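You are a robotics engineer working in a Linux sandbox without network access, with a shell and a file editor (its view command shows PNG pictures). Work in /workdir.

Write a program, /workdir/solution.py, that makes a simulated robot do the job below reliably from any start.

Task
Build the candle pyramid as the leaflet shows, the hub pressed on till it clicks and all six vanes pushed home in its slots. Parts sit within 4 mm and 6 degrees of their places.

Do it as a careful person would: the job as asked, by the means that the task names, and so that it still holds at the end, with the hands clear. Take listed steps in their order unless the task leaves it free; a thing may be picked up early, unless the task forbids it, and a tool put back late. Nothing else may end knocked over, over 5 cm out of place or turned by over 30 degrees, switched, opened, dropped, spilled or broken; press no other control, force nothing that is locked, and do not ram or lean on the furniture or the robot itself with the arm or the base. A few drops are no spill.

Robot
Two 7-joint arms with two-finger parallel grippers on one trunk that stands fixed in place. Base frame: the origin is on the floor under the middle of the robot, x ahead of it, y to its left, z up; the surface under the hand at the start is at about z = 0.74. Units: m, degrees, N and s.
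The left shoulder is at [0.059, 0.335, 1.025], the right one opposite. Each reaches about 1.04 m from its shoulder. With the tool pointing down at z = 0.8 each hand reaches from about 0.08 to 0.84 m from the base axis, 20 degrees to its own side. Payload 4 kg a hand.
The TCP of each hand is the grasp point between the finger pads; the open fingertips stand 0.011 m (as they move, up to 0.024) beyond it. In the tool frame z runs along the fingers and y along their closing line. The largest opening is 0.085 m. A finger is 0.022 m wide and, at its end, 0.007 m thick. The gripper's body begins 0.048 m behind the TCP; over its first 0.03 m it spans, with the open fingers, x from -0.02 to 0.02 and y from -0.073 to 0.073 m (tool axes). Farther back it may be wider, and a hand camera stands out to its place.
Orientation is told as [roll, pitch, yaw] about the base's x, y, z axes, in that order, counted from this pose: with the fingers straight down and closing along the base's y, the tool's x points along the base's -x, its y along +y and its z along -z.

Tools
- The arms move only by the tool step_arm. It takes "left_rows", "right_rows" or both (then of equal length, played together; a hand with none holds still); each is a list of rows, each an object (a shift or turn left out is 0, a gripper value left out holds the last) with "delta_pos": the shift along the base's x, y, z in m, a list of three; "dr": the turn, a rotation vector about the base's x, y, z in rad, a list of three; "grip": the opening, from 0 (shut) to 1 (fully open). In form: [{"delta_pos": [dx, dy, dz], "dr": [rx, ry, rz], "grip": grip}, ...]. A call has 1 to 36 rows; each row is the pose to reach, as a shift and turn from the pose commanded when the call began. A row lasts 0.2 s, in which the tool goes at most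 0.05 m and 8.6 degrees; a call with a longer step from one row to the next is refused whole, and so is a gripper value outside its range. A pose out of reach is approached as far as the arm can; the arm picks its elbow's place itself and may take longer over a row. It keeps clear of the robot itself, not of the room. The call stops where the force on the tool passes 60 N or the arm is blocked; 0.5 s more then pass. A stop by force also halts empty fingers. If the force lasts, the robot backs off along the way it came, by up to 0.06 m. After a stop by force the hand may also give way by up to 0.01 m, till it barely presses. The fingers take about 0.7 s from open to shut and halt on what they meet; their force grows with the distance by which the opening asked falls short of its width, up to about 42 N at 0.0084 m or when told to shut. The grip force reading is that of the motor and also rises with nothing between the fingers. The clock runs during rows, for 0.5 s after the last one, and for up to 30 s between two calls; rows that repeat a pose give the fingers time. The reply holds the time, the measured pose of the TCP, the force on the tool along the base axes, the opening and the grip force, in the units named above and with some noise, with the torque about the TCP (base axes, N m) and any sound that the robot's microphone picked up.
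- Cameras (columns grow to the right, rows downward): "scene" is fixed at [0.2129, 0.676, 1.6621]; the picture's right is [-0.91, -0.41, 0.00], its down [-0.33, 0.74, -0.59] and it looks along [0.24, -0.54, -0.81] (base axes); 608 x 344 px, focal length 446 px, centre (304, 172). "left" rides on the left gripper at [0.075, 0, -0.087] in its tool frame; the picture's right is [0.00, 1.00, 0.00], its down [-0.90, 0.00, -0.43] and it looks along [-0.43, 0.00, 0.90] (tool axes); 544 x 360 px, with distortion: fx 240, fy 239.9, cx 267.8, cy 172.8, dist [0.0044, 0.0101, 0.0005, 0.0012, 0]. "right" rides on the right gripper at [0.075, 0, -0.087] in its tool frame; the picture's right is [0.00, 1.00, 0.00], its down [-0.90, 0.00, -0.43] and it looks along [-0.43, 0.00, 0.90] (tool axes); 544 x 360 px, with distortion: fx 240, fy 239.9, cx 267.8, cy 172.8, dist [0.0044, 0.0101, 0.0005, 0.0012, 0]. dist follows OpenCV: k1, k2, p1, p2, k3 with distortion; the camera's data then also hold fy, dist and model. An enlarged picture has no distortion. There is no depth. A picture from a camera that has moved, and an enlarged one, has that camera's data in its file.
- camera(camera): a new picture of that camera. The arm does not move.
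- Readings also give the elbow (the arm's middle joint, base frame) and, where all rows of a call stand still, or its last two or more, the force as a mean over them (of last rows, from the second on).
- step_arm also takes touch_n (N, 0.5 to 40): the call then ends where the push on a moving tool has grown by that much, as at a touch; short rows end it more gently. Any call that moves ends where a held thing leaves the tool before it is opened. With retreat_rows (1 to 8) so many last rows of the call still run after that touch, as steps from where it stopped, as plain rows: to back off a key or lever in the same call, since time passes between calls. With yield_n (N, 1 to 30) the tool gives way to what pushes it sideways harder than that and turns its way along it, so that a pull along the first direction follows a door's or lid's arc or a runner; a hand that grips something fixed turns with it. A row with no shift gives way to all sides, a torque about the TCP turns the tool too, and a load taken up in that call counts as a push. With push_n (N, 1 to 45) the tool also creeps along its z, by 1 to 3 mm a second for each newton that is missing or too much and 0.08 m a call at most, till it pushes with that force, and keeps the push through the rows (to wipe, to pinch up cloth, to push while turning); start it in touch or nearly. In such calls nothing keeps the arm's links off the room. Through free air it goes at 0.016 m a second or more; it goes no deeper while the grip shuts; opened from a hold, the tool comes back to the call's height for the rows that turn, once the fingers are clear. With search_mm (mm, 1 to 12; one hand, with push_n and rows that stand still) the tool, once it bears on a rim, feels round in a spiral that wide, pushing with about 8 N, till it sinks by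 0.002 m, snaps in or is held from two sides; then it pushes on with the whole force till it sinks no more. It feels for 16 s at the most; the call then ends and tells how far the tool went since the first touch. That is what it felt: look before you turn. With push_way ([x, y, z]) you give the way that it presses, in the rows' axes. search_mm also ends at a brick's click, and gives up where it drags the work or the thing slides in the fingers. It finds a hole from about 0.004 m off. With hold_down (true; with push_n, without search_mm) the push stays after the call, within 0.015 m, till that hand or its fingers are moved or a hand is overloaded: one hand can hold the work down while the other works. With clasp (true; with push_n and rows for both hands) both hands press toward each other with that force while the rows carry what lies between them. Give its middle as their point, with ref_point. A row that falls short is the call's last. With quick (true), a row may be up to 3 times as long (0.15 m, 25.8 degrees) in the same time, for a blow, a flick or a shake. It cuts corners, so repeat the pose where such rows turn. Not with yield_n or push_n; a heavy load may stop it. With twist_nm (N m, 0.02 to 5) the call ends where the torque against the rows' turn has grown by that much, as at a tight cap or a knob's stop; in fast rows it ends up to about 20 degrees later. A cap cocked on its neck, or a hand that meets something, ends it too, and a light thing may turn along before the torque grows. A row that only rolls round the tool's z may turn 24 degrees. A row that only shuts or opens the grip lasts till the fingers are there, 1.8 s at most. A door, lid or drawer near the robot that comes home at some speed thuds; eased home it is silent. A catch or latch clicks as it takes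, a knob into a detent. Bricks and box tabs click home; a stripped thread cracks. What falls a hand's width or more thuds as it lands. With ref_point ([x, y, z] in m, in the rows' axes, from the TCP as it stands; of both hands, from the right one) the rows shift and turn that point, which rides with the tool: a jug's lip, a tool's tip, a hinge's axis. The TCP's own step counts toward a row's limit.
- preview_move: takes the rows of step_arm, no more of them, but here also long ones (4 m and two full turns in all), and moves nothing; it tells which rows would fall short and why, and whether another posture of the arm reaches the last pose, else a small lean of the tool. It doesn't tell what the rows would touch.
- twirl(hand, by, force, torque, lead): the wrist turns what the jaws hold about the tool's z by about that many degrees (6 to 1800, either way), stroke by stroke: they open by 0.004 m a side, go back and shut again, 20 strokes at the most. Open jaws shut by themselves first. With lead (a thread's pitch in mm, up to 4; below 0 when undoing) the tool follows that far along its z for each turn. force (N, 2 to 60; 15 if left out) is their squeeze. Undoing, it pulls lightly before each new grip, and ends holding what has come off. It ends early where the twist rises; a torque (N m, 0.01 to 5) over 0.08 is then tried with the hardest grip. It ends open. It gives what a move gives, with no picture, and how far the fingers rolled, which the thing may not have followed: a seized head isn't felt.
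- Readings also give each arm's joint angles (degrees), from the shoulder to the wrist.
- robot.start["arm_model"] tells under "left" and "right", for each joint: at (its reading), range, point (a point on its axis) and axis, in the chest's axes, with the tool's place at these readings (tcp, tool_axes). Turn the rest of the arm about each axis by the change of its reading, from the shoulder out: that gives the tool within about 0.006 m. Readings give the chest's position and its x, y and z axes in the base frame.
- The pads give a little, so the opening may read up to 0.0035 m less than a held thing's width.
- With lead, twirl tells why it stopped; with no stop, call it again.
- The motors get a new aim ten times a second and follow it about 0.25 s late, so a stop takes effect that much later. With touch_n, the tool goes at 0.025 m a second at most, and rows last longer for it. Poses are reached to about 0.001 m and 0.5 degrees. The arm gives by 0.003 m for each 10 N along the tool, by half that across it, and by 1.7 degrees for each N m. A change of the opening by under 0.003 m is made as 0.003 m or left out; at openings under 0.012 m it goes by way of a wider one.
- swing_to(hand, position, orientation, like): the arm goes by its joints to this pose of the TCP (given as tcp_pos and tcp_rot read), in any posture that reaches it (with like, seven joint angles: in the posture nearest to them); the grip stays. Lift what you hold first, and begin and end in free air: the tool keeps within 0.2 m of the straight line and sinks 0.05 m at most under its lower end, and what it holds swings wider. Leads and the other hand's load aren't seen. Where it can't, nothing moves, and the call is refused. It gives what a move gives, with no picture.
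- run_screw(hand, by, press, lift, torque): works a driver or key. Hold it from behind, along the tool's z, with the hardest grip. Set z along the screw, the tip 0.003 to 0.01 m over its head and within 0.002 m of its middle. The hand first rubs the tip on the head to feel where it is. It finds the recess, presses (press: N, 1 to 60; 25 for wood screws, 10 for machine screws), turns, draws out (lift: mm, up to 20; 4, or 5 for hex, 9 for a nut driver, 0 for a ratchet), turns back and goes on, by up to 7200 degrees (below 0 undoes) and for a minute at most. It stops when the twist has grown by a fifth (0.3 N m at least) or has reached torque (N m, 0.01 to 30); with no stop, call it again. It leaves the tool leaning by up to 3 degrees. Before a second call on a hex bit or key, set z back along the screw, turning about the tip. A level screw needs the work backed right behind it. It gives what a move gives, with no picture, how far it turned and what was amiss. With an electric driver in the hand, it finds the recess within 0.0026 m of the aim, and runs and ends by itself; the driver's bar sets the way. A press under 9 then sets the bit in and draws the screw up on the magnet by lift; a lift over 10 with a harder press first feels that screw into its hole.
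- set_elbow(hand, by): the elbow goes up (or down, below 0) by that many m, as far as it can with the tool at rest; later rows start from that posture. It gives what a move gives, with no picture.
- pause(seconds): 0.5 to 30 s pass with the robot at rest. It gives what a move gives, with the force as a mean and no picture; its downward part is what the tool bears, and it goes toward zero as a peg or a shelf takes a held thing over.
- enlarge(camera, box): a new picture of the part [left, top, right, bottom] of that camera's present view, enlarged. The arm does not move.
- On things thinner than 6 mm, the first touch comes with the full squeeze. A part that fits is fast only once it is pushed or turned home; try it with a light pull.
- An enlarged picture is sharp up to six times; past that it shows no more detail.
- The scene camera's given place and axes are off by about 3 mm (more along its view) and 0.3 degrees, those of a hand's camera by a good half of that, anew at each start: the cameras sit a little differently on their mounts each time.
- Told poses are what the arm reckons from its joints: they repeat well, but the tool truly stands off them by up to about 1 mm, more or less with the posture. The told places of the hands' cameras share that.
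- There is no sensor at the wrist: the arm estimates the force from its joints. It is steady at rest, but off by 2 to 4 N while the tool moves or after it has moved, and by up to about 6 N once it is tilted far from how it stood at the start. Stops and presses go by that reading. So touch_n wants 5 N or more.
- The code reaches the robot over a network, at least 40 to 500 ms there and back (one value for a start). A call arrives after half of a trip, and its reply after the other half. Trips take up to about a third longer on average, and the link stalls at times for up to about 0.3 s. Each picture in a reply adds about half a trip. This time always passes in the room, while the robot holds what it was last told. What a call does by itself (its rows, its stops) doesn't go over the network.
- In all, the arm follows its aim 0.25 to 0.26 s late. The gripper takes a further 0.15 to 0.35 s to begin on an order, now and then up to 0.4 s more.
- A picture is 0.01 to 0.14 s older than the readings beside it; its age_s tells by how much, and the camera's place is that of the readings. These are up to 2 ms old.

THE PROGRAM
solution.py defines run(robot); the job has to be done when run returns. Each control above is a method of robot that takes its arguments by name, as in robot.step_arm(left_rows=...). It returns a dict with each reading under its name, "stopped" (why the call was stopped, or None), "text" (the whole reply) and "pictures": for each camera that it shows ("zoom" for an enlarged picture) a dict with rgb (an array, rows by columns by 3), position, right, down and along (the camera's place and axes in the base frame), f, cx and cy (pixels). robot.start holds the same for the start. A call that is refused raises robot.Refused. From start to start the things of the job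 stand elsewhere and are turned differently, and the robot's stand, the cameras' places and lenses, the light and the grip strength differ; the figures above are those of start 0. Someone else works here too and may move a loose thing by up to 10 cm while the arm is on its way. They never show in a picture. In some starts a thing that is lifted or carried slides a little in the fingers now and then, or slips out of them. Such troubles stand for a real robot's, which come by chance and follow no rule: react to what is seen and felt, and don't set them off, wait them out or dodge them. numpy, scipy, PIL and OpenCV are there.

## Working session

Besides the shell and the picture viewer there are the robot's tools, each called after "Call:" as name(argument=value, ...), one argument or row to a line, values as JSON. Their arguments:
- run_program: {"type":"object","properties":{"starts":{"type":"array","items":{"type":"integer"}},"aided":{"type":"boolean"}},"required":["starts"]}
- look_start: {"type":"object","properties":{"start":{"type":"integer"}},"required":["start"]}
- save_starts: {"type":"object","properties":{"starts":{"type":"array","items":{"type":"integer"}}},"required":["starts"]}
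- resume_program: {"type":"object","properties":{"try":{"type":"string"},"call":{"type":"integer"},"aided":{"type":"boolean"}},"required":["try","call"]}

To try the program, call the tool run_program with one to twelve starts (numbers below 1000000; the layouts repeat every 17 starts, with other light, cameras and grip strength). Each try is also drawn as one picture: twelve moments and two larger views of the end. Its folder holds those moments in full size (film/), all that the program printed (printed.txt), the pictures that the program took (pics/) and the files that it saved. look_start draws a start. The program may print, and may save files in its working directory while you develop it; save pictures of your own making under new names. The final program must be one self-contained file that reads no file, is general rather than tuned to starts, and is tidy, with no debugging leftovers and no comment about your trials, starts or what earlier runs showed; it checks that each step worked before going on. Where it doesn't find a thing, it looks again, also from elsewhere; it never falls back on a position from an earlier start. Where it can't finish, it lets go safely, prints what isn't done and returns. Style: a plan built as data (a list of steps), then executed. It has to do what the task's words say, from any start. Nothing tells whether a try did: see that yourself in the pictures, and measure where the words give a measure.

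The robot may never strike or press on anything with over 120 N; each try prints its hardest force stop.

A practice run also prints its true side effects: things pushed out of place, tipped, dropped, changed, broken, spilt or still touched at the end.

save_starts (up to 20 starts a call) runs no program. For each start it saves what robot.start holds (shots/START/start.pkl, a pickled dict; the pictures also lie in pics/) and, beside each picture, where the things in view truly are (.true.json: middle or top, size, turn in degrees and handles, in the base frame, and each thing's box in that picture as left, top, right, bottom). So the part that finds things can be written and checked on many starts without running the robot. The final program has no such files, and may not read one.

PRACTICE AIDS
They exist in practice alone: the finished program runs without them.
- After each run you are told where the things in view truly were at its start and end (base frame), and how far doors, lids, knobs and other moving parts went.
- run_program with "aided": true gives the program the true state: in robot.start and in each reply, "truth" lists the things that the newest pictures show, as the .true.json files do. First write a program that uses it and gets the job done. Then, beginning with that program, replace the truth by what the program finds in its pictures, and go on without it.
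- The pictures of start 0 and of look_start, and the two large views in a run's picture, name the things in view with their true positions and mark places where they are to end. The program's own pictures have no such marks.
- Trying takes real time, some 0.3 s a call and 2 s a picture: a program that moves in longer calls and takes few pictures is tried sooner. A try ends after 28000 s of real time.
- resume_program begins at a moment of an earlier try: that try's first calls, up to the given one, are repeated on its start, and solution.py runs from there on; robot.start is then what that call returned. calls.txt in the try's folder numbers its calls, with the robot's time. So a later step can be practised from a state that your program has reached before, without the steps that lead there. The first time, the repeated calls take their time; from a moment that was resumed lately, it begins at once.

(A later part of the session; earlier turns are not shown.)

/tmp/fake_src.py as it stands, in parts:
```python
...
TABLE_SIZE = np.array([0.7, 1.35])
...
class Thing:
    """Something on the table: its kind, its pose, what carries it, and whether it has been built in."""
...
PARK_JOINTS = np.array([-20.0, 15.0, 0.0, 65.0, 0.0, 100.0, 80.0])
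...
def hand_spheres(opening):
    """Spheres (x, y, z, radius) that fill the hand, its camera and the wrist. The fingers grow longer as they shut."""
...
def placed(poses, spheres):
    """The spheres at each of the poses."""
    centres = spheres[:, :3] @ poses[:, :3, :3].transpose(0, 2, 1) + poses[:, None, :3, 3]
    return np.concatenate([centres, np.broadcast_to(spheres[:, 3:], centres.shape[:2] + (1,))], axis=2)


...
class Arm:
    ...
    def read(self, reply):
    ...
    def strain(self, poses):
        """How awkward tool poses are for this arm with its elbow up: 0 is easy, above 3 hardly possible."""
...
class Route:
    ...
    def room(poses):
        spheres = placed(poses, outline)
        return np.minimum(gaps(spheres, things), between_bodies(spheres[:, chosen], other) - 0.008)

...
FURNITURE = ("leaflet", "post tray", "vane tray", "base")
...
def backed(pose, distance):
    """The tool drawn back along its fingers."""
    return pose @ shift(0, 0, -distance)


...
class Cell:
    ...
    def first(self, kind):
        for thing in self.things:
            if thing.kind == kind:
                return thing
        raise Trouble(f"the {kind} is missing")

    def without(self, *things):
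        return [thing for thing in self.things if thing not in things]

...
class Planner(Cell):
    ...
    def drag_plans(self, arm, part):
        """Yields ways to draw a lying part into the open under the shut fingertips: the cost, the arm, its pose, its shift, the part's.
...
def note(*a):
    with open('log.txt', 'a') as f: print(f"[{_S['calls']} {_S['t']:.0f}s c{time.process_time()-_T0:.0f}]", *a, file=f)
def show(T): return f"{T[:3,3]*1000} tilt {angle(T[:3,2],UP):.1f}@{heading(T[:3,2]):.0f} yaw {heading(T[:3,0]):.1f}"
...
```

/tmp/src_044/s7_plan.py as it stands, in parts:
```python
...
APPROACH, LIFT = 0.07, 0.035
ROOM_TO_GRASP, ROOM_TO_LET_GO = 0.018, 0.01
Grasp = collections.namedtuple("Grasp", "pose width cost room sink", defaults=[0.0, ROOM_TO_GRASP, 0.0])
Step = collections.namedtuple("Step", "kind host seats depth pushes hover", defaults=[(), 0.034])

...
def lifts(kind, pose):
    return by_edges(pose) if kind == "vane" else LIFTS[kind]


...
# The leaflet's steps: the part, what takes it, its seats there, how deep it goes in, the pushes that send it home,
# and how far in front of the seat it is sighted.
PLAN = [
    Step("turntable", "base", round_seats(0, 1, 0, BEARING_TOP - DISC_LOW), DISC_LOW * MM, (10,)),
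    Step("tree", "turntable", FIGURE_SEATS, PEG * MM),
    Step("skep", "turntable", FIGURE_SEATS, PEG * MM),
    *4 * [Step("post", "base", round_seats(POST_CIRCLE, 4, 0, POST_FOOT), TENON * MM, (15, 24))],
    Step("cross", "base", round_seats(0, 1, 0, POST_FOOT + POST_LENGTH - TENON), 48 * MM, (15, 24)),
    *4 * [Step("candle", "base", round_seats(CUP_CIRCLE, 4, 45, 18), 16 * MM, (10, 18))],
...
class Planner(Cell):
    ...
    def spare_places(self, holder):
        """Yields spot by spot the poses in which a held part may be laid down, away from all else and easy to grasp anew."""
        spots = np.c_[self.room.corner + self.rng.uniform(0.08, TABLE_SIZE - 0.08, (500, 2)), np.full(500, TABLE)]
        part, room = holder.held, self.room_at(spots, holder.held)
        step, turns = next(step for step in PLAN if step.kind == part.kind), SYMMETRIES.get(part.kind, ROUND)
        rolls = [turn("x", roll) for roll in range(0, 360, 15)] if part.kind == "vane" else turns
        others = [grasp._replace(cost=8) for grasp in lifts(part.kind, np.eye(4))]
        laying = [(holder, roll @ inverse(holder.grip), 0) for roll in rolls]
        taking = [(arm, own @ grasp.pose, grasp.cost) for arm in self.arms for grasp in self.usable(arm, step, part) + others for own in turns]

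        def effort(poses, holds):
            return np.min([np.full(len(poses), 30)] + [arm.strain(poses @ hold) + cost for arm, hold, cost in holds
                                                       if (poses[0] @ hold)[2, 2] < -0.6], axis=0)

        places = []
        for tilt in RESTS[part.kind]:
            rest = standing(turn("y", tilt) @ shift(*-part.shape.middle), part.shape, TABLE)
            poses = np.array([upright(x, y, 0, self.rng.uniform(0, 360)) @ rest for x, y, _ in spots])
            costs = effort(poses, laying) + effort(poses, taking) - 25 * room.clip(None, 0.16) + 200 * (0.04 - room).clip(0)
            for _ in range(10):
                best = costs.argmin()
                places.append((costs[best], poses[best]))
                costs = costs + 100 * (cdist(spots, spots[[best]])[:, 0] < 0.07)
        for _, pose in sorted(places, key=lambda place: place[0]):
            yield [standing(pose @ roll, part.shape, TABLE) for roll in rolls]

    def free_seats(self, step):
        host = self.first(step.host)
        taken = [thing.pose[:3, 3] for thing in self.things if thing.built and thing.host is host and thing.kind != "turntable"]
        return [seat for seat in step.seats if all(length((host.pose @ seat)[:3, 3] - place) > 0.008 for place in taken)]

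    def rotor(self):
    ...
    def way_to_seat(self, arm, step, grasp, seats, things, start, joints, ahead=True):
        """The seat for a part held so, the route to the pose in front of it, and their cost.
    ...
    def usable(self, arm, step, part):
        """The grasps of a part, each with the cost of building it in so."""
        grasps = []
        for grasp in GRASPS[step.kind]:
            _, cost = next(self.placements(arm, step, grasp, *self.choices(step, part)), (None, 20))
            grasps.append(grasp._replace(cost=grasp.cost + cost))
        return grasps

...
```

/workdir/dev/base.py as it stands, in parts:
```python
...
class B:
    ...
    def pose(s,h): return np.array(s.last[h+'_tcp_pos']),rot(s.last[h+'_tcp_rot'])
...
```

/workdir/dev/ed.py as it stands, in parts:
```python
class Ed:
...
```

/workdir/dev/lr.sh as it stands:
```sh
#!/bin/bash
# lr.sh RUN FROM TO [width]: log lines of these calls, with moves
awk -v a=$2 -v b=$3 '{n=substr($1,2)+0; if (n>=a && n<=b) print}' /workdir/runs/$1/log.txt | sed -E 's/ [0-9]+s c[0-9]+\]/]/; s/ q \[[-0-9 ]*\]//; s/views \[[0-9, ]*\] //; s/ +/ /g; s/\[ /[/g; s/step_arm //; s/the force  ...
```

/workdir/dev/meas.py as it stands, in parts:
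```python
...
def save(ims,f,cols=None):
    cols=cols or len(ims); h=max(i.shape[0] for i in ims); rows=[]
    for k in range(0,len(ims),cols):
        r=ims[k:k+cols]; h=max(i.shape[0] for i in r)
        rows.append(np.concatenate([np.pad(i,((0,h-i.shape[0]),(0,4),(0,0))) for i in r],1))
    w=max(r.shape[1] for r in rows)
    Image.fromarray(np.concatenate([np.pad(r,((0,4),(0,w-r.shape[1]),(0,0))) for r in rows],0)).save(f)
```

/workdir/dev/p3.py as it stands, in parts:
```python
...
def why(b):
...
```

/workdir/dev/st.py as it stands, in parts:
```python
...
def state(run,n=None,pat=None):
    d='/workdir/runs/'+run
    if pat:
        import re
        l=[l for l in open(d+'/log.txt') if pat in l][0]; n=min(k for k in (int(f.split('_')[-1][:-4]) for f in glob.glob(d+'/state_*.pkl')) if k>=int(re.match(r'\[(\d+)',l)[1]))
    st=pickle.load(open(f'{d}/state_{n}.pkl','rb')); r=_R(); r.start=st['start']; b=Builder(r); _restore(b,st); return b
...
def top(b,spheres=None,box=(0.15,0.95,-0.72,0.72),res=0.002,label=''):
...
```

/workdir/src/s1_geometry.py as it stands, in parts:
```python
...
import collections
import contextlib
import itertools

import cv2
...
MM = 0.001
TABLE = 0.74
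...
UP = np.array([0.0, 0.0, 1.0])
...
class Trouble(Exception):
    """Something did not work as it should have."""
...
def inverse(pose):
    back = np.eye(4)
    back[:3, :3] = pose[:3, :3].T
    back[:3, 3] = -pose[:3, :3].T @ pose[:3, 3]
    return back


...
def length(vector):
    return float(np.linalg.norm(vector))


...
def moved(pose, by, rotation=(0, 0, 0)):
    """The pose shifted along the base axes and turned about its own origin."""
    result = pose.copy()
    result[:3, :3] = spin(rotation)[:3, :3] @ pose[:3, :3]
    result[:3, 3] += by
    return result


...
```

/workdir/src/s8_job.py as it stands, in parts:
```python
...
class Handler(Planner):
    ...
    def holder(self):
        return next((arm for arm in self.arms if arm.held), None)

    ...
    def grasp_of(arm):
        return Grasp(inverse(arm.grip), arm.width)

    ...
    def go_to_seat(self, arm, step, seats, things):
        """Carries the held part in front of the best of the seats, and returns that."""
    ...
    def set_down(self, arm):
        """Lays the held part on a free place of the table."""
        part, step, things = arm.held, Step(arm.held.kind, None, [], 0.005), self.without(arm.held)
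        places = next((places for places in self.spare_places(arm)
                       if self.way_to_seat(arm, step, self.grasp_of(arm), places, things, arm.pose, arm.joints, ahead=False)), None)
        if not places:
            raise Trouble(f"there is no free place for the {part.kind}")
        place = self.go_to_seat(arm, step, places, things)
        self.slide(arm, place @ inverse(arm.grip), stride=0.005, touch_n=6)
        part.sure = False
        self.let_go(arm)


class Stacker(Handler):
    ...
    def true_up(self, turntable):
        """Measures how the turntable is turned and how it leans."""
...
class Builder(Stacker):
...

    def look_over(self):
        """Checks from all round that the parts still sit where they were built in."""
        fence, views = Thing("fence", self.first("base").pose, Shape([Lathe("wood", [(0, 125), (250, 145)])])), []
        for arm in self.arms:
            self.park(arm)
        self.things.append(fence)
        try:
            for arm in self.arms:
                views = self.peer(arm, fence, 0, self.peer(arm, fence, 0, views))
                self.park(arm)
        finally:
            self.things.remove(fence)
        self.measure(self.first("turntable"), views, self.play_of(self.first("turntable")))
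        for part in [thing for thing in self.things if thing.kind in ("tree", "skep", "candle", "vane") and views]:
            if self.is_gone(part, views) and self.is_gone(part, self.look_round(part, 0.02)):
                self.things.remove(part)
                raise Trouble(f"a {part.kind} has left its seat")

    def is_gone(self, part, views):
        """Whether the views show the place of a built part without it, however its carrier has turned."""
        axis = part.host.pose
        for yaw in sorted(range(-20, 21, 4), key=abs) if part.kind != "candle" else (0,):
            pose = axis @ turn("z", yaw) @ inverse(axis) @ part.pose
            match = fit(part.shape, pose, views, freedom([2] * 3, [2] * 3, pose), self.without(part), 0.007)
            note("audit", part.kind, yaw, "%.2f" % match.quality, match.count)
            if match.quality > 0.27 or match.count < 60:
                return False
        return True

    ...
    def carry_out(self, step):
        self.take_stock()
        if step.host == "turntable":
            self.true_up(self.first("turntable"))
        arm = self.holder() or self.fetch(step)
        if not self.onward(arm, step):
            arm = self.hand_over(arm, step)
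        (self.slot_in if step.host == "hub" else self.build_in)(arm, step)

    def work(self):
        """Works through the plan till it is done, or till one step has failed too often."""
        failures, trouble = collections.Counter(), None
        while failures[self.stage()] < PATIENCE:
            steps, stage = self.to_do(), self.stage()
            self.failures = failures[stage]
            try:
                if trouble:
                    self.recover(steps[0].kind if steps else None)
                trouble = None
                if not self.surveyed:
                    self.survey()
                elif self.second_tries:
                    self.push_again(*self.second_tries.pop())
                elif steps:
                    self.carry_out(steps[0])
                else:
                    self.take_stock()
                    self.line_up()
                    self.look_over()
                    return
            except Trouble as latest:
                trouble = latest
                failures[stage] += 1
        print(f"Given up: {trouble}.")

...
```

View /workdir/runs/045_start98/film.png

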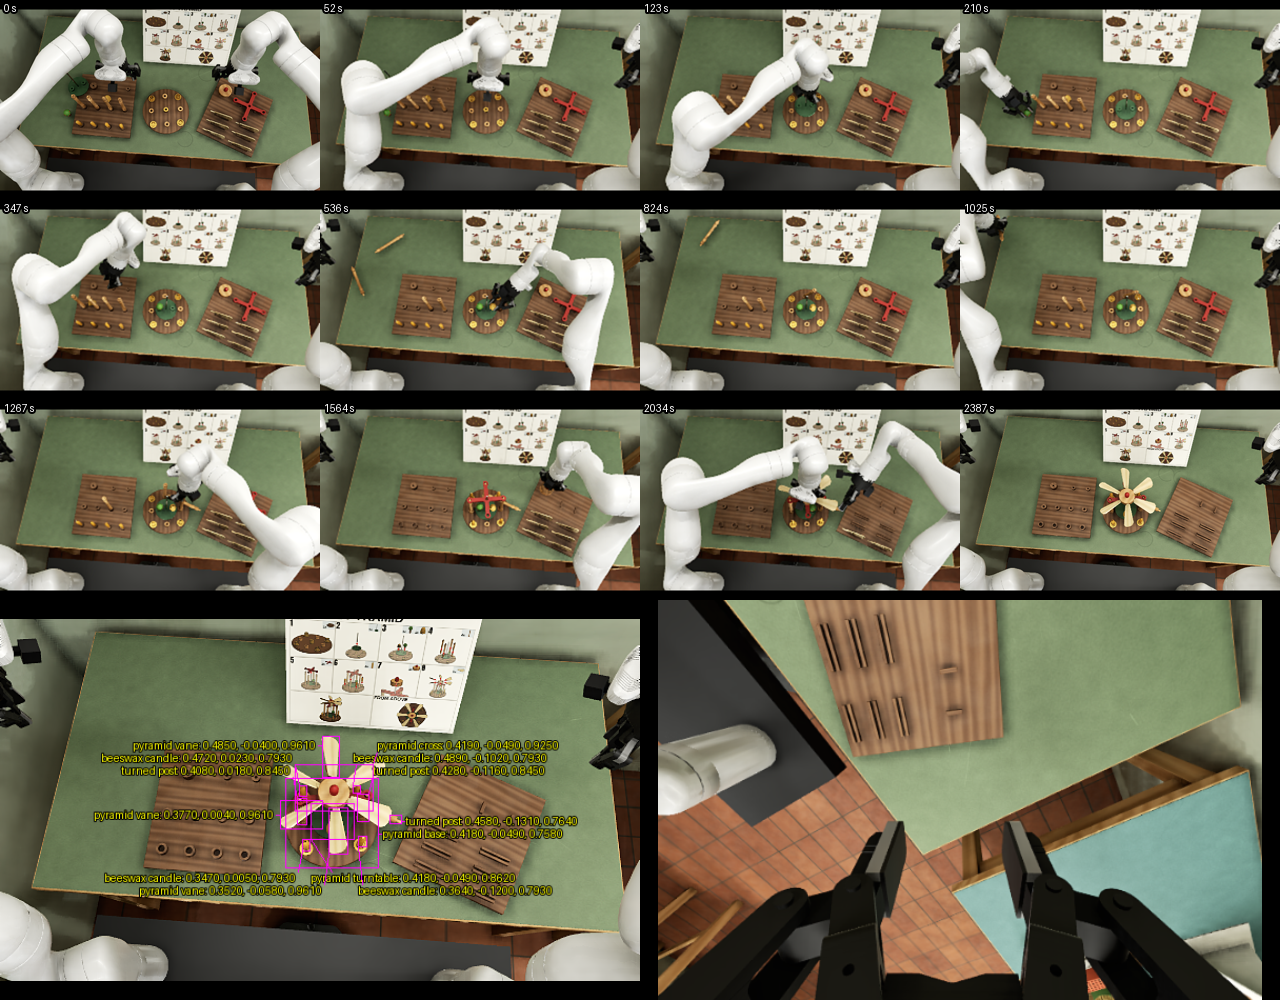

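```bash
cd /workdir && dev/lr.sh 045_start98 257 345 150 | grep -v "\. step_arm\|\. swing" | cut -c1-190 | head -40; echo ...; dev/lr.sh 045_start98 475 525 170 | cut -c1-200 | grep -v "step_arm left [0-9]* [0-9.]*  \[" | head -60
```

```text
[257] fit post q 0.41 n 229 moved [-0.75 -0.36 -1.01] [-0.31 0.33 -0. ] -> [485.54 -38.91 932.5 ] tilt 179.5@-137 yaw -112.0
[257] left at [-0.01 0.26 1.02] tilt 0.5@25 yaw 0.0
[257] ===== STEP post
[257] GRASP left post [802.53 406.82 750.23] tilt 89.7@132 yaw 47.9 lean 30 vs axis 60 cost 3.8 room 18
[258] . left 1 0.3764705882352941 [0.5183 0.0438 0.883] [0.7 75.3 68.1] F [-0.6 3.3 1.4] w 0.0315 
[259] . left 18 [0.6954 0.5189 0.8301] [-3.7 29.3 130.5] F [-1.3 0.9 -0.7] w 0.0315 
[260] fit post q 0.69 n 176 moved [1.31 -0.85 0.26] [1.25 1.12 -0.06] -> [803.74 405.95 747.91] tilt 88.0@132 yaw 74.1
[261] . left 3 [0.708 0.5067 0.8069] [-4.0 28.2 130.4] F [-1.6 0.0 1.3] w 0.0315 
[262] . left 4 {'touch_n': 10} [0.7225 0.4943 0.77] [-3.6 27.9 130.1] F [-2.6 -0.8 0.9] w 0.0315 
[263] . left 1 0.0 [0.7225 0.4943 0.7707] [-3.7 27.9 130.1] F [-1.5 -1.2 1.3] w 0.0141 
[264] . left 6 [0.7222 0.4942 0.8056] [-3.6 27.9 130.1] F [0.7 -1.0 -0.9] w 0.0141 
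[265] . left 21 [0.5085 0.0126 0.9156] [14.8 -55.5 -128.0] F [0.7 3.2 2.1] w 0.0141 
[266] . left 4 [0.4927 -0.0221 0.9243] [0.2 -59.9 -112.1] F [1.6 3.4 1.5] w 0.0135 
[267] find_in_hand[2] post q 0.53 n 101 moved [1.69 2.37 1.29] [1.28 -0.69 0.59] -> [488.93 -34.51 805.1 ] tilt 1.6@-121 yaw -111.3
[267] fit base q 0.50 n 199 moved [-0.26 0.33 -0.03] [0.01 -0.01 0.16] -> [418.1 -48.23 739.52] tilt 0.0@54 yaw 8.1
[268] . left 20 [0.4866 -0.0222 0.9223] [-0.8 -61.4 -96.6] F [1.2 2.2 0.8] w 0.0135 
[270] . right 20 [0.5041 -0.0714 1.0574] [0.0 -25.0 120.0] F [0.1 -2.2 0.1] w 0.0387 
[272] . right 20 [0.4528 -0.4716 1.1765] [-0.1 0.1 -120.2] F [0.4 -1.0 0.0] w 0.0387 
[272] find_in_hand[87] post q 0.48 n 231 moved [-0.55 -2.25 0.06] [6.68 -1.14 -0.6 ] -> [486.13 -30.04 804.26] tilt 6.8@-98 yaw -97.3
[272] fit base q 0.47 n 484 moved [-1.01 -0.64 0. ] [-0.01 0. 0.04] -> [417.09 -48.87 739.53] tilt 0.0@55 yaw 8.2
[272] fit base q 0.14 n 495 moved [-1.31 1.19 -0.06] [0. -0. -0.12] -> [423.79 -47.04 739.46] tilt 0.0@56 yaw 8.0
[272] fit base q 0.23 n 488 moved [-3.7 -1.68 0.22] [-0.02 0. -0.58] -> [418.77 -44.45 739.75] tilt 0.0@62 yaw 7.6
[272] fit base q 0.21 n 488 moved [1.28 -2.5 0.22] [-0.01 -0.01 -0.55] -> [417.82 -43.9 739.75] tilt 0.0@71 yaw 7.6
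[272] fit base q 0.42 n 474 moved [4.27 -3.21 -0. ] [-0.01 0. 0.14] -> [416.06 -48.4 739.52] tilt 0.0@57 yaw 8.3
[272] fit base q 0.42 n 476 moved [4.1 2.29 -0.01] [-0. -0.01 -0.05] -> [415.89 -48.98 739.52] tilt 0.0@70 yaw 8.1
[272] fit base q 0.46 n 481 moved [0.51 5.65 -0.09] [-0. 0.01 0.05] -> [417.04 -49.4 739.43] tilt 0.0@48 yaw 8.2
[272] fit base q 0.18 n 497 moved [-3.04 2.19 0.15] [-0. -0. -0.37] -> [419.42 -51.52 739.67] tilt 0.0@57 yaw 7.8
[273] . left 21 [0.4914 -0.0187 0.9195] [-1.9 -68.4 -110.3] F [0.0 4.6 1.0] w 0.0135 
[275] . right 11 [0.4835 -0.1817 0.984] [0.2 45.1 -90.1] F [0.2 -0.5 -0.2] w 0.0387 
[277] . right 11 [0.4535 -0.4717 1.1765] [0.0 0.1 -119.9] F [-0.1 -0.2 -1.0] w 0.0387 
[277] find_in_hand[87] post q 0.45 n 222 moved [0.81 2.41 0.04] [3.85 -1.5 -0.21] -> [486.14 -30.84 803.66] tilt 4.0@-108 yaw -112.3
[277] fit base q 0.53 n 456 moved [0.39 0.09 -0.05] [-0. 0.01 0.06] -> [417.47 -48.79 739.48] tilt 0.0@44 yaw 8.2
[278] . left 16 [0.4934 -0.0187 0.9186] [-0.7 -71.9 -110.7] F [0.1 4.2 3.0] w 0.0135 
[280] . right 11 [0.4864 -0.1813 0.984] [0.0 44.8 -89.9] F [-0.6 -1.1 0.3] w 0.0387 
[282] . right 11 [0.4539 -0.472 1.1767] [0.0 0.0 -120.1] F [-0.5 -1.1 0.9] w 0.0387 
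[282] find_in_hand[87] post q 0.49 n 237 moved [0.37 1.24 0.91] [3.2 -0.89 0.07] -> [487.84 -32.84 804.44] tilt 3.2@-111 yaw -111.5
[282] fit base q 0.49 n 422 moved [-0.13 0.31 -0.17] [0. 0.01 -0.02] -> [417.35 -48.48 739.31] tilt 0.1@33 yaw 8.2
[282] fit base q 0.16 n 419 moved [-1.29 -0.06 0.05] [-0. 0. -0.25] -> [423.18 -48.85 739.53] tilt 0.1@43 yaw 8.0
[282] fit base q 0.17 n 434 moved [-3.13 -1.22 0.01] [-0. -0. 0.01] -> [418.71 -44.54 739.49] tilt 0.0@49 yaw 8.2
[282] fit base q 0.29 n 432 moved [0.85 -4.24 -0.16] [0. -0. 0.49] -> [416.77 -46.2 739.32] tilt 0.0@44 yaw 8.7
...
[475] score post 2.25
[475] search post 13 [674.73 107.23 749.68] tilt 90.4@-133 yaw 136.4
[475] identify post q 0.58 n 394 moved [0.58 -0.46 -0.16] [125.55 -118.94 49.56] -> [554.5 -21.2 748.45] tilt 89.7@47 yaw 136.7
[475] GRASP left post [554.5 -21.2 748.45] tilt 89.7@47 yaw 136.7 lean 15 vs axis 75 cost 4.4 room 18
[476] . left 1 0.3764705882352941 [0.6156 0.0847 0.9156] [0.3 -24.8 -90.1] F [-1.7 0.9 -0.8] w 0.0321 
[477] . left 9 [0.6479 0.0736 0.8366] [-2.6 -14.8 -132.4] F [1.4 1.1 1.9] w 0.0321 
[478] fit post q 0.66 n 242 moved [0.48 0.43 0.67] [-0.13 0.12 0.14] -> [555.13 -20.92 749.39] tilt 89.9@47 yaw 136.8
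[479] . left 3 [0.6433 0.0693 0.8108] [-2.6 -14.8 -132.4] F [0.6 1.7 0.8] w 0.0321 
[480] . left 4 {'touch_n': 10} [0.6349 0.0623 0.7696] [-2.2 -15.1 -132.9] F [-0.8 0.6 0.7] w 0.0321 
[481] . left 1 0.0 [0.6349 0.0627 0.7706] [-2.2 -15.1 -132.9] F [-0.5 1.0 0.4] w 0.0135 
[482] . left 6 [0.6347 0.0628 0.8051] [-2.2 -15.1 -132.9] F [1.0 1.5 -1.0] w 0.0135 
[483] . left 21 [0.5746 0.045 0.9314] [46.3 8.5 145.0] F [0.9 1.4 -0.3] w 0.0135 
[484] . left 21 [0.4937 -0.0209 0.92] [0.3 75.1 67.9] F [1.6 3.8 1.8] w 0.0135 
[485] find_in_hand[2] post q 0.51 n 99 moved [1.3 1.19 0.14] [-1.48 0.24 0.59] -> [486.71 -40.87 804.78] tilt 1.6@78 yaw -36.8
[485] fit base q 0.69 n 31 moved [-0.49 0.38 0.16] [-0. -0.01 0.83] -> [418.5 -48.5 739.81] tilt 0.1@97 yaw 8.0
[486] . left 4 {'touch_n': 10} [0.4933 -0.0205 0.8886] [0.2 75.0 67.7] F [-0.1 4.1 2.9] w 0.0135 
[487] . left 2 {'touch_n': 10} [0.493 -0.0203 0.8891] [1.9 75.2 70.0] F [0.2 4.1 2.1] w 0.0135 
[488] . left 9 {'touch_n': 8} [0.493 -0.0204 0.8869] [2.1 75.5 70.1] F [-0.6 3.2 2.2] w 0.0135 stopped in row 4 (left hand): TOUCH
[488] touch post [0.14 -0.23 13.68]
[489] . left 6 [0.4927 -0.0203 0.9194] [2.5 75.2 70.5] F [0.7 2.1 -0.6] w 0.0135 
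[490] . left 3 [0.4927 -0.0204 0.9193] [0.8 75.0 68.3] F [1.2 2.5 -0.5] w 0.0135 
[492] . right 11 [0.486 -0.1823 0.9844] [-0.1 45.1 -90.2] F [0.2 -0.6 -0.5] w 0.0852 
[494] . right 11 [0.4539 -0.4722 1.177] [0.0 0.1 -119.8] F [1.0 -2.4 -0.4] w 0.0852 
[494] find_in_hand[87] post q 0.43 n 226 moved [0.69 1.89 -1.37] [5.88 -2.34 -0.08] -> [490.43 -28.38 802.64] tilt 6.3@-113 yaw -37.3
[494] fit base q 0.52 n 376 moved [-0.92 -0.57 0.02] [-0.01 0.01 -0.08] -> [417.58 -49.08 739.83] tilt 0.1@91 yaw 8.0
[495] . left 3 [0.4928 -0.02 0.9187] [2.5 81.2 70.4] F [1.0 2.8 0.8] w 0.0135 
[497] . right 11 [0.4858 -0.1827 0.9846] [-0.5 44.9 -90.3] F [-0.4 -0.7 -0.1] w 0.0852 
[499] . right 11 [0.4545 -0.4716 1.1763] [0.0 0.4 -119.7] F [1.6 -0.9 0.3] w 0.0852 
[499] find_in_hand[87] post q 0.48 n 235 moved [-0.11 -0.01 0.1 ] [-0.05 0.06 -0.09] -> [484.89 -39.53 804.13] tilt 0.1@-26 yaw -37.1
[499] fit base q 0.55 n 369 moved [-0.45 0.29 -0.02] [-0.02 0. 0.17] -> [417.13 -48.79 739.8 ] tilt 0.1@89 yaw 8.1
[500] . left 4 {'touch_n': 10} [0.4916 -0.0188 0.8886] [2.0 81.1 69.9] F [0.4 2.8 5.3] w 0.0135 
[501] . left 2 {'touch_n': 10} [0.4924 -0.0193 0.8889] [1.0 81.5 69.3] F [0.4 3.6 5.5] w 0.0135 
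[502] . left 2 {'touch_n': 10} [0.4915 -0.019 0.8878] [2.5 80.9 70.3] F [1.0 2.7 3.1] w 0.0135 
[503] . left 2 {'touch_n': 10} [0.4927 -0.0196 0.8887] [1.2 81.3 69.5] F [-0.5 4.0 3.3] w 0.0135 
[504] . left 9 {'touch_n': 8} [0.4919 -0.0202 0.8847] [-0.2 81.4 67.6] F [0.0 4.1 2.1] w 0.0135 stopped in row 5 (left hand): TOUCH
[504] touch post [-0.06 -0.94 12.2 ]
[505] . left 8 {'push_n': 10 'search_mm': 3} [0.4924 -0.0222 0.8827] [1.5 81.9 68.7] F [0.0 3.6 9.6] w 0.0141 
[506] . left 6 [0.4924 -0.0218 0.9148] [1.2 81.5 69.2] F [-0.5 3.9 0.8] w 0.0141 
[507] . left 3 [0.4921 -0.0195 0.918] [1.2 81.5 69.2] F [0.5 3.1 1.2] w 0.0141 
[508] find_in_hand[83] post q 0.65 n 85 moved [0.97 -0.69 -0.54] [11.36 -3.85 2.19] -> [491.06 -23.11 804.66] tilt 11.7@-108 yaw -34.4
[508] fit base q 0.45 n 26 moved [-3.3 1.13 0.01] [-0. -0.01 -0.71] -> [413.83 -47.67 739.81] tilt 0.1@92 yaw 7.4
[508] fit base q 0.00 n 5 moved [0. 0. 0.] [0. 0. 0.] -> [424.13 -48.79 739.8 ] tilt 0.1@89 yaw 8.1
[508] fit base q 0.25 n 17 moved [-1.2 1.1 -0.01] [-0. 0. 0.39] -> [420.29 -42.22 739.79] tilt 0.1@88 yaw 8.5
[508] fit base q 0.00 n 14 moved [0. 0. 0.] [0. 0. 0.] -> [415.57 -41.97 739.8 ] tilt 0.1@89 yaw 8.1
[508] fit base q 0.00 n 14 moved [0. 0. 0.] [0. 0. 0.] -> [410.83 -45.76 739.8 ] tilt 0.1@89 yaw 8.1
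[508] fit base q 0.00 n 14 moved [0. 0. 0.] [0. 0. 0.] -> [410.83 -51.83 739.8 ] tilt 0.1@89 yaw 8.1
[508] fit base q 0.00 n 10 moved [0. 0. 0.] [0. 0. 0.] -> [415.57 -55.62 739.8 ] tilt 0.1@89 yaw 8.1
[508] fit base q 0.00 n 10 moved [0. 0. 0.] [0. 0. 0.] -> [421.5 -54.27 739.8 ] tilt 0.1@89 yaw 8.1
[509] . left 17 [0.488 -0.0194 0.9151] [-7.6 88.7 58.7] F [2.0 4.4 1.8] w 0.0141 
[511] . right 14 [0.4815 -0.2687 0.9498] [0.3 70.2 -89.7] F [-0.5 -1.2 -1.1] w 0.0852 
[513] . right 14 [0.4539 -0.471 1.1763] [0.3 -0.1 -120.2] F [-0.4 -0.3 0.1] w 0.0852 
[513] find_in_hand[87] post q 0.48 n 189 moved [-0.19 -0.08 0.97] [-0.11 -0.04 -0.07] -> [481.06 -38.13 804.6 ] tilt 0.1@-88 yaw -37.4
[513] fit base q 0.44 n 283 moved [2.64 -0.74 0.04] [-0. -0.01 0.28] -> [416.48 -48.41 739.85] tilt 0.1@98 yaw 7.7
[513] fit base q 0.42 n 280 moved [-3.55 -1.12 -0.03] [-0.01 0. 0.3 ] -> [417.28 -48.79 739.78] tilt 0.1@92 yaw 7.7
[513] fit base q 0.41 n 285 moved [-1.33 -5.13 -0.09] [-0. -0. 0.55] -> [416.87 -47.32 739.72] tilt 0.1@94 yaw 8.0
[513] fit base q 0.21 n 287 moved [2.96 -2.85 -0.17] [-0. 0.01 -0.29] -> [415.23 -43.7 739.64] tilt 0.1@88 yaw 7.1
[513] fit base q 0.15 n 319 moved [1.84 -1.99 -0.11] [-0. 0. 0.35] -> [409.36 -46.62 739.7 ] tilt 0.1@89 yaw 7.8
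[513] fit base q 0.17 n 312 moved [-0.79 2.07 0.03] [-0. 0. -0.72] -> [406.74 -48.64 739.84] tilt 0.1@91 yaw 6.7
[513] fit base q 0.44 n 268 moved [4.51 3.23 0.21] [-0.01 -0.01 -0.32] -> [416.79 -51.26 740.02] tilt 0.1@99 yaw 7.1
[513] fit base q 0.45 n 267 moved [-0.85 2.19 0.2 ] [-0.01 0. -0.29] -> [417.35 -50.95 740.01] tilt 0.1@92 yaw 7.1
```

```bash
cd /workdir && dev/lr.sh 045_start96 136 180 150 | grep "touch_n\|identify\|find_in" | cut -c1-170; cd dev; cat > w96.py <<'E'
from p3 import *
b=state('045_start96',183); sk=b.first('skep'); sk.sure=True; why(b)
for arm in b.arms: print(arm.side,'drag',[round(p[0],1) for p in itertools.islice(b.drag_plans(arm,sk),2)])
print(b.room.corner,TABLE_SIZE,[(t.kind,t.pose[:2,3].round(2)) for t in b.things if t.kind in FURNITURE])
save([top(b)],'/workdir/pics/m.png',1)
E
python3 w96.py | cut -c1-260 | sed 's/np.float64//g'
```

```text
[137] find_in_hand[1] skep q 0.79 n 506 moved [0.5 0.23 -0.94] [0.2 -0.36 -0.23] -> [318.62 376.13 791.04] tilt 97.9@131 yaw -35.0
[139] . left 9 {'touch_n': 6} [0.461 0.5764 0.7708] [-0.2 22.2 -69.9] F [1.2 1.5 1.7] w 0.0295 
[154] identify skep q 0.72 n 714 moved [0.06 0.62 -1.37] [3.77 1.48 0.89] -> [466.56 561.4 756.02] tilt 98.2@109 yaw -22.0
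[160] . left 4 {'touch_n': 10} [0.4603 0.5829 0.7703] [5.9 2.8 108.7] F [1.7 2.5 2.0] w 0.0459 
[163] find_in_hand[1] skep q 0.83 n 678 moved [0.03 0.37 -0.64] [-0.14 -0.2 0.24] -> [466.79 561.44 791.13] tilt 98.3@109 yaw -21.3
[165] . left 9 {'touch_n': 6} [0.8059 0.543 0.7712] [-14.6 2.8 126.9] F [0.5 0.4 0.8] w 0.0295 
[179] identify skep q 0.65 n 752 moved [1.95 0.28 -3.52] [46.41 -55.45 18.62] -> [827.77 529.83 755.36] tilt 98.1@126 yaw 22.4
skep ['[827.77 529.83 755.36] tilt 98.1@126 yaw 22.4']
left usable [21.7, (3.4), (2.8), (2.1), (2.0), 21.9, 22.2, (4.3), (4.9), (3.9), 22.2, (3.6), (2.7), (2.1), (2.3), 22.4, 22.7, (4.2), np.floa
 clear 6 [((8.4), 19, 14, (4.0)), ((9.0), 29, 14, (3.4)), ((10.0), 31, 2, (3.8)), ((10.0), 32, 14, (3.8)), ((26.2), 10, 2, (4.0)), ((27.1), 20, 2, np.
   ((8.4), 19, 14, (4.0)) tool [0.81 0.55 0.77] trunk 0.034 route None follow None
   ((9.0), 29, 14, (3.4)) tool [0.81 0.55 0.77] trunk 0.030 route None follow None
   ((10.0), 31, 2, (3.8)) tool [0.81 0.55 0.77] trunk 0.030 route None follow None
   ((10.0), 32, 14, (3.8)) tool [0.81 0.55 0.77] trunk 0.040 route None follow None
right usable [21.7, (2.3), (1.7), (1.2), (1.5), 21.9, 22.2, (3.3), (3.7), (2.6), 22.2, (2.5), (1.8), (1.2), (1.8), 22.4, 22.7, (3.3), np.flo
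 clear 6 [((1406.0), 31, 2, (3.8)), ((1406.0), 32, 14, (3.8)), ((1818.0), 19, 14, (4.0)), ((1837.0), 10, 2, (4.0)), ((1843.7), 29, 14, (3.4)), ((1863.
   ((1406.0), 31, 2, (3.8)) tool [0.81 0.55 0.77] trunk 0.030 route None follow None
   ((1406.0), 32, 14, (3.8)) tool [0.81 0.55 0.77] trunk 0.040 route None follow None
   ((1818.0), 19, 14, (4.0)) tool [0.81 0.55 0.77] trunk 0.034 route None follow None
   ((1837.0), 10, 2, (4.0)) tool [0.81 0.55 0.77] trunk 0.034 route None follow None
left drag []
right drag []
[ 0.27 -0.68] [0.7  1.35] [('leaflet', array([ 0.74, -0.03])), ('post tray', array([0.48, 0.32])), ('vane tray', array([ 0.5 , -0.34])), ('base', array([ 0.54, -0.02]))]
```

View /workdir/pics/m.png

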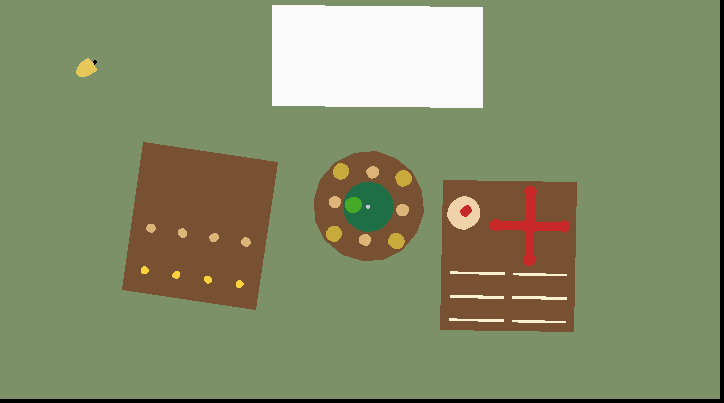

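```bash
cd /workdir/dev && sed -n 1,22p ../src/s1_geometry.py | grep import; python3 - <<'E'
from ed import Ed
s=open('/workdir/src/s7_plan.py').read()
with Ed('s7') as r:
    r(s[s.index('        others = [grasp._replace(cost=8)'):s.index('        places = []')],'''        others = [grasp._replace(cost=8) for grasp in lifts(part.kind, np.eye(4))]
        laying = [(holder, Grasp(inverse(holder.grip), holder.width), rolls)]
        taking = [(arm, grasp, turns) for arm in self.arms for grasp in self.usable(arm, step, part) + others]

        def effort(poses, holds):
            """For each pose the cost of the easiest hold in which the hand stays above the table."""
            costs = [np.full(len(poses), 30)]
            for arm, grasp, owns in holds:
                tools = np.array(owns) @ grasp.pose
                spheres = placed(poses[0] @ tools, hand_spheres(grasp.width + ROOM_TO_GRASP / 2))
                above = (spheres[..., 2] - spheres[..., 3]).min(axis=1) > TABLE - MM
                costs += [arm.strain(poses @ backed(tool, APPROACH)) + grasp.cost for tool in tools[above]]
            return np.min(costs, axis=0)

''')
    r('''    def free_seats(self, step):
        host = self.first(step.host)
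        taken = [thing.pose[:3, 3] for thing in self.things if thing.built and thing.host is host and thing.kind != "turntable"]
        return [seat for seat in step.seats if all(length((host.pose @ seat)[:3, 3] - place) > 0.008 for place in taken)]
''','''    def prospects(self, part, pose):
        """How a part that is laid down so could be taken up again: 2 to be built in at once, 1 to be lifted at least, else 0.

        As it is let go it may roll a little.
        """
        step, laid, later = next(step for step in PLAN if step.kind == part.kind), Thing(part.kind, pose), copy.copy(self)
        later.things, later.arms, worst = [*self.without(part), laid], [copy.copy(arm) for arm in self.arms], 2
        for arm in later.arms:
            arm.held, arm.pose, arm.joints = None, arm.park, np.radians(PARK_JOINTS)
        for yaw in (-10, 10):
            laid.pose = moved(pose, [0.01, 0, 0], np.radians(yaw) * UP)
            while worst and not any(next((later.shift_plans, later.direct_plans)[worst - 1](arm, step, [laid]), None) for arm in later.arms):
                worst -= 1
        return worst

    def free_seats(self, step):
        host = self.first(step.host)
        taken = [thing.pose[:2, 3] for thing in self.things if thing.built and thing.host is host and thing.kind != "turntable"]
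        return [seat for seat in step.seats if all(length((host.pose @ seat)[:2, 3] - place) > 0.008 for place in taken)]
''')
    r('''"kind host seats depth pushes hover", defaults=[(), 0.034])''','''"kind host seats depth pushes hover closes_in", defaults=[(), 0.034, ()])''')
    r('''# and how far in front of the seat it is sighted.''','''# how far in front of the seat it is sighted, and the parts that are hard to get at after it.''')
    r('''48 * MM, (15, 24)),''','''48 * MM, (15, 24), closes_in=("tree", "skep", "post")),''')
s=open('/workdir/src/s8_job.py').read()
with Ed('s8') as r:
    r(s[s.index('        """Lays the held part on a free place'):s.index('        place = self.go_to_seat(arm, step, places')],'''        """Lays the held part on a free place of the table from which it can be taken up again."""
        part, step, things = arm.held, Step(arm.held.kind, None, [], 0.005), self.without(arm.held)
        best, places = -1, None
        for option in self.spare_places(arm):
            way = best < 2 and self.way_to_seat(arm, step, self.grasp_of(arm), option, things, arm.pose, arm.joints, ahead=False)
            if way and (prospects := self.prospects(part, way[0])) > best:
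                best, places = prospects, option
        note("place", part.kind, best, places and show(places[0]))
''' '''        if not places:
            raise Trouble(f"there is no free place for the {part.kind}")
''')
    r('''    def look_over(self):
        """Checks from all round that the parts still sit where they were built in."""''','''    def look_over(self, kinds):
        """Checks from all round that the parts of these kinds still sit where they were built in."""''')
    r('''if thing.kind in ("tree", "skep", "candle", "vane") and views]:''','''if thing.kind in kinds and views]:''')
    r('''if part.kind != "candle" else (0,):''','''if part.host.kind != "base" else (0,):''')
    r('''                    self.look_over()''','''                    self.look_over(("tree", "skep", "candle", "vane"))''')
    r('''            self.true_up(self.first("turntable"))
        arm = self.holder()''','''            self.true_up(self.first("turntable"))
        if step.closes_in and not self.holder():
            self.look_over(step.closes_in)
        arm = self.holder()''')
with Ed('s1') as r:
    r('import contextlib\n','import contextlib\nimport copy\n')
E
grep -n -A6 "^def moved" ../src/s1_geometry.py; python3 --version; cat fake.py
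```

```text
import collections
import contextlib
import itertools
import cv2
import numpy as np
from scipy.spatial.distance import cdist
from scipy.spatial.transform import Rotation
87:def moved(pose, by, rotation=(0, 0, 0)):
88-    """The pose shifted along the base axes and turned about its own origin."""
89-    result = pose.copy()
90-    result[:3, :3] = spin(rotation)[:3, :3] @ pose[:3, :3]
91-    result[:3, 3] += by
92-    return result
93-
Python 3.13.15
"""offline planner test (vision is stubbed): fake.py SEED.. (random layouts; s<SEED> adds strays) or STATE.pkl"""
import sys,glob,os,pickle
os.environ['OMP_NUM_THREADS']=os.environ['OPENBLAS_NUM_THREADS']='1'
src=''.join(open(f).read() for f in sorted(glob.glob('/workdir/src/s*.py')))+"\nRESUME=None\nSTOP_AT=None\nSKIP=True\n"+open('/workdir/dev/wrap.py').read()
exec(compile(src,'/tmp/fake_src.py','exec')); open('/tmp/fake_src.py','w').write(src)
class Fake:
    class Refused(Exception): pass
    def __init__(s,st):
        s.start=st['start']; s.r=dict(st['reading']); s.arms={h:Arm(s.start,h) for h in('left','right')}; s.t=0; s.b=None
        for a in s.arms.values(): a.read(s.r)
    def reply(s,stop=None):
        for h,a in s.arms.items():
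            s.r[h+'_tcp_pos']=a.pose[:3,3].round(4).tolist(); s.r[h+'_tcp_rot']=Rotation.from_matrix((a.pose@FINGERS_DOWN)[:3,:3]).as_euler('xyz',degrees=True).round(2).tolist()
            s.r[h+'_joint angles']=np.degrees(a.joints).tolist(); s.r[h+'_gripper_width']=a.opening
        return dict(s.r,stopped=stop,text='',time=s.t,heard='snap')
    def step_arm(s,touch_n=None,**k):
        stop=None
        for h,a in s.arms.items():
            rows=k.get(h+'_rows')
            if not rows: continue
            assert len(rows)<=36,len(rows)
            P=[moved(a.pose,np.array(r.get('delta_pos',[0,0,0.])),r.get('dr',[0,0,0])) for r in rows]
            for p,q in zip([a.pose]+P,P):
                by,ro=between(p,q); assert length(by)<=0.05 and length(ro)<=np.radians(8.6),(by,ro)
            s.t+=0.2*len(rows)+0.7
            if 'grip' in rows[0]:
                g=rows[0]['grip']; m=s.b.arms[h=='right']; a.opening=g*WIDEST if g else m.width if m.held else s.b.closing
            fine=[x for p,q in zip([a.pose]+P,P) for x in (blend(p,q,.5),q)]
            a.limits=a.limits+[-.06,.06]; f=a.follow(a.joints,fine); a.limits=a.limits-[-.06,.06]
            if f is None: stop='cannot follow'; note('TROUBLE (fake) cannot follow',h,'in',' < '.join(x.name for x in traceback.extract_stack()[-5::-1])[:70])
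            else:
                a.joints,a.pose=f[0],P[-1]
                o=s.arms['left' if h=='right' else 'right']
                if len(k)==1 or touch_n:
                    g=between_bodies(placed(np.array(fine),hand_spheres(a.opening)),o.body()).min()
                    if g<0.001: note('TROUBLE (fake) hands %.0f mm'%(g*1000),'in',' < '.join(x.name for x in traceback.extract_stack()[-5::-1])[:70])
        return s.reply(stop)
    def swing_to(s,hand,position,orientation,like):
        a=s.arms[hand]; a.joints=np.radians(like); a.pose=a.posture(a.joints)[0]; s.t+=2; return s.reply()
def blend(p,q,t): by,ro=between(p,q); return moved(p,by*t,ro*t)
class V: n=0
def fake_look(self,arm,points=None):
    v=V(); v.camera=arm.pose@arm.mount; _S['views']+=1; return v
Cell.look=fake_look
def fit(shape,pose,*a,**k): return Match(pose,0.9,200,np.eye(6))
def fit_turned(kind,pose,*a,**k): return Match(pose,0.9,200,np.eye(6))
def identify(kind,guesses,*a,**k): return Match(guesses[0],0.9,200,np.eye(6))
def search(*a,**k): return []
Cell.locate=lambda self,thing,views: setattr(thing,'sure',True)
Builder.bear_down=lambda *a: None
_g=Builder.grasp
def _grasp2(self,arm,part,grasp):
    self.closing=grasp.width; r=_g(self,arm,part,grasp); self.closing=0.018; return r
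Builder.grasp=_grasp2
def lying(kind,rng,box,things):
    for _ in range(300):
        pose=turn('y',rng.choice(RESTS[kind]))@turn('z',rng.uniform(0,360))
        pose=turn('z',rng.uniform(0,360))@(turn('x',rng.choice([0,180])) if kind=='vane' else pose)
        pose=standing(moved(pose,np.r_[rng.uniform(*box),1]-carry(pose,SHAPES[kind].middle)),SHAPES[kind],TABLE+0.0005)
        sph=load_spheres(SHAPES[kind],pose); sph[:,2]+=0.002
        if gaps(sph[None],things)[0]>0.0002: return pose
def layout(seed,strays,real=False):
    rng=np.random.default_rng(seed); U=rng.uniform
    if real: T=[Thing(k,p) for kk in FURNITURE for k,p,h in pickle.load(open(f'/workdir/dev/lay/lay{seed%100}.pkl','rb')) if k==kk]
    while not real:
        T=[Thing('leaflet',upright(U(.65,.75),U(-.13,.09),TABLE,U(-8,8))),Thing('post tray',upright(U(.38,.52),U(.22,.38),TABLE,U(-105,-78))),
           Thing('vane tray',upright(U(.45,.6),U(-.45,-.27),TABLE,U(-115,-70))),Thing('base',upright(U(.36,.56),U(-.12,.07),TABLE,U(0,360)))]
        def sp(t): s=load_spheres(t.shape,t.pose); s[:,2]=s[:,2].clip(TABLE+0.009); return s
        ok=all(cdist(sp(a)[:,:2],sp(b)[:,:2]).min()>0.02 for a,b in itertools.combinations(T,2)) and all(sp(t)[:,0].min()>0.22 for t in T)
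        if ok: break
    for tray in T[1:3]: T+=[Thing(k,tray.pose@p,host=tray) for k,p in KEPT[tray.kind]]
    for k,box in (('turntable',([.4,.3],[.7,.55])),('tree',([.25,0],[.7,.55])),('skep',([.25,0],[.7,.55])),('hub',([.25,-.3],[.62,.05]))):
        while True:
            p=lying(k,rng,box,T)
            if k!='turntable' or p[2,2]>0.7: break
        T.append(Thing(k,p))
    for k in strays:
        t=next(t for t in T if t.kind==k); T.remove(t); T.append(Thing(k,lying(k,rng,([.25,-.5],[.7,.5]),T)))
    return T
def trial(name):
    base=sorted(glob.glob('/workdir/runs/020_start2/state_*.pkl'),key=lambda f:int(f.split('_')[-1][:-4]))[0]
    st=pickle.load(open(os.path.join('/workdir',name) if name.endswith('pkl') else base,'rb'))
    d='/workdir/runs/fake_start'+''.join(c for c in name if c.isalnum())[-7:]; os.makedirs(d,exist_ok=True); os.chdir(d)
    for f in glob.glob('*'): os.remove(f)
    _S.update(start=st['start'],last=st['reading'],calls=0,views=0); f=Fake(st); b=Builder(f); f.b=b; b.closing=0.018; _restore(b,st); t0=time.time()
    if not name.endswith('pkl'):
        seed=int(name.lstrip('sL')); b.things=layout(seed,[['post','candle','vane','cross'][seed%4]] if name[0]=='s' else [],'L' in name)
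        for t in b.things: t.sure=t.kind not in ('hub','turntable','tree','skep')
    try: b.work(); b.finish()
    except Exception: return name+' CRASH '+traceback.format_exc()[-500:]
    L=open('log.txt').read().splitlines(); step=''; tr=collections.Counter()
    for l in L:
        if '= STEP' in l: step=l.split()[-1]
        if 'TROUBLE' in l: tr[step+': '+l.split('TROUBLE ')[1].replace(' | in',':')[:75]]+=1
    return f'{name[-22:]} {"FAIL" if b.to_do() else "ok"} sim {f.t:.0f}s cpu {time.time()-t0:.0f}s grasps {sum("GRASP" in l for l in L)}'+''.join(f'\n    {n}x {k}' for k,n in tr.items())
if __name__=='__main__':
    import multiprocessing as mp
    with mp.Pool(2,maxtasksperchild=1) as pool:
        for r in pool.imap(trial,sys.argv[1:]): print(r,flush=True)
```

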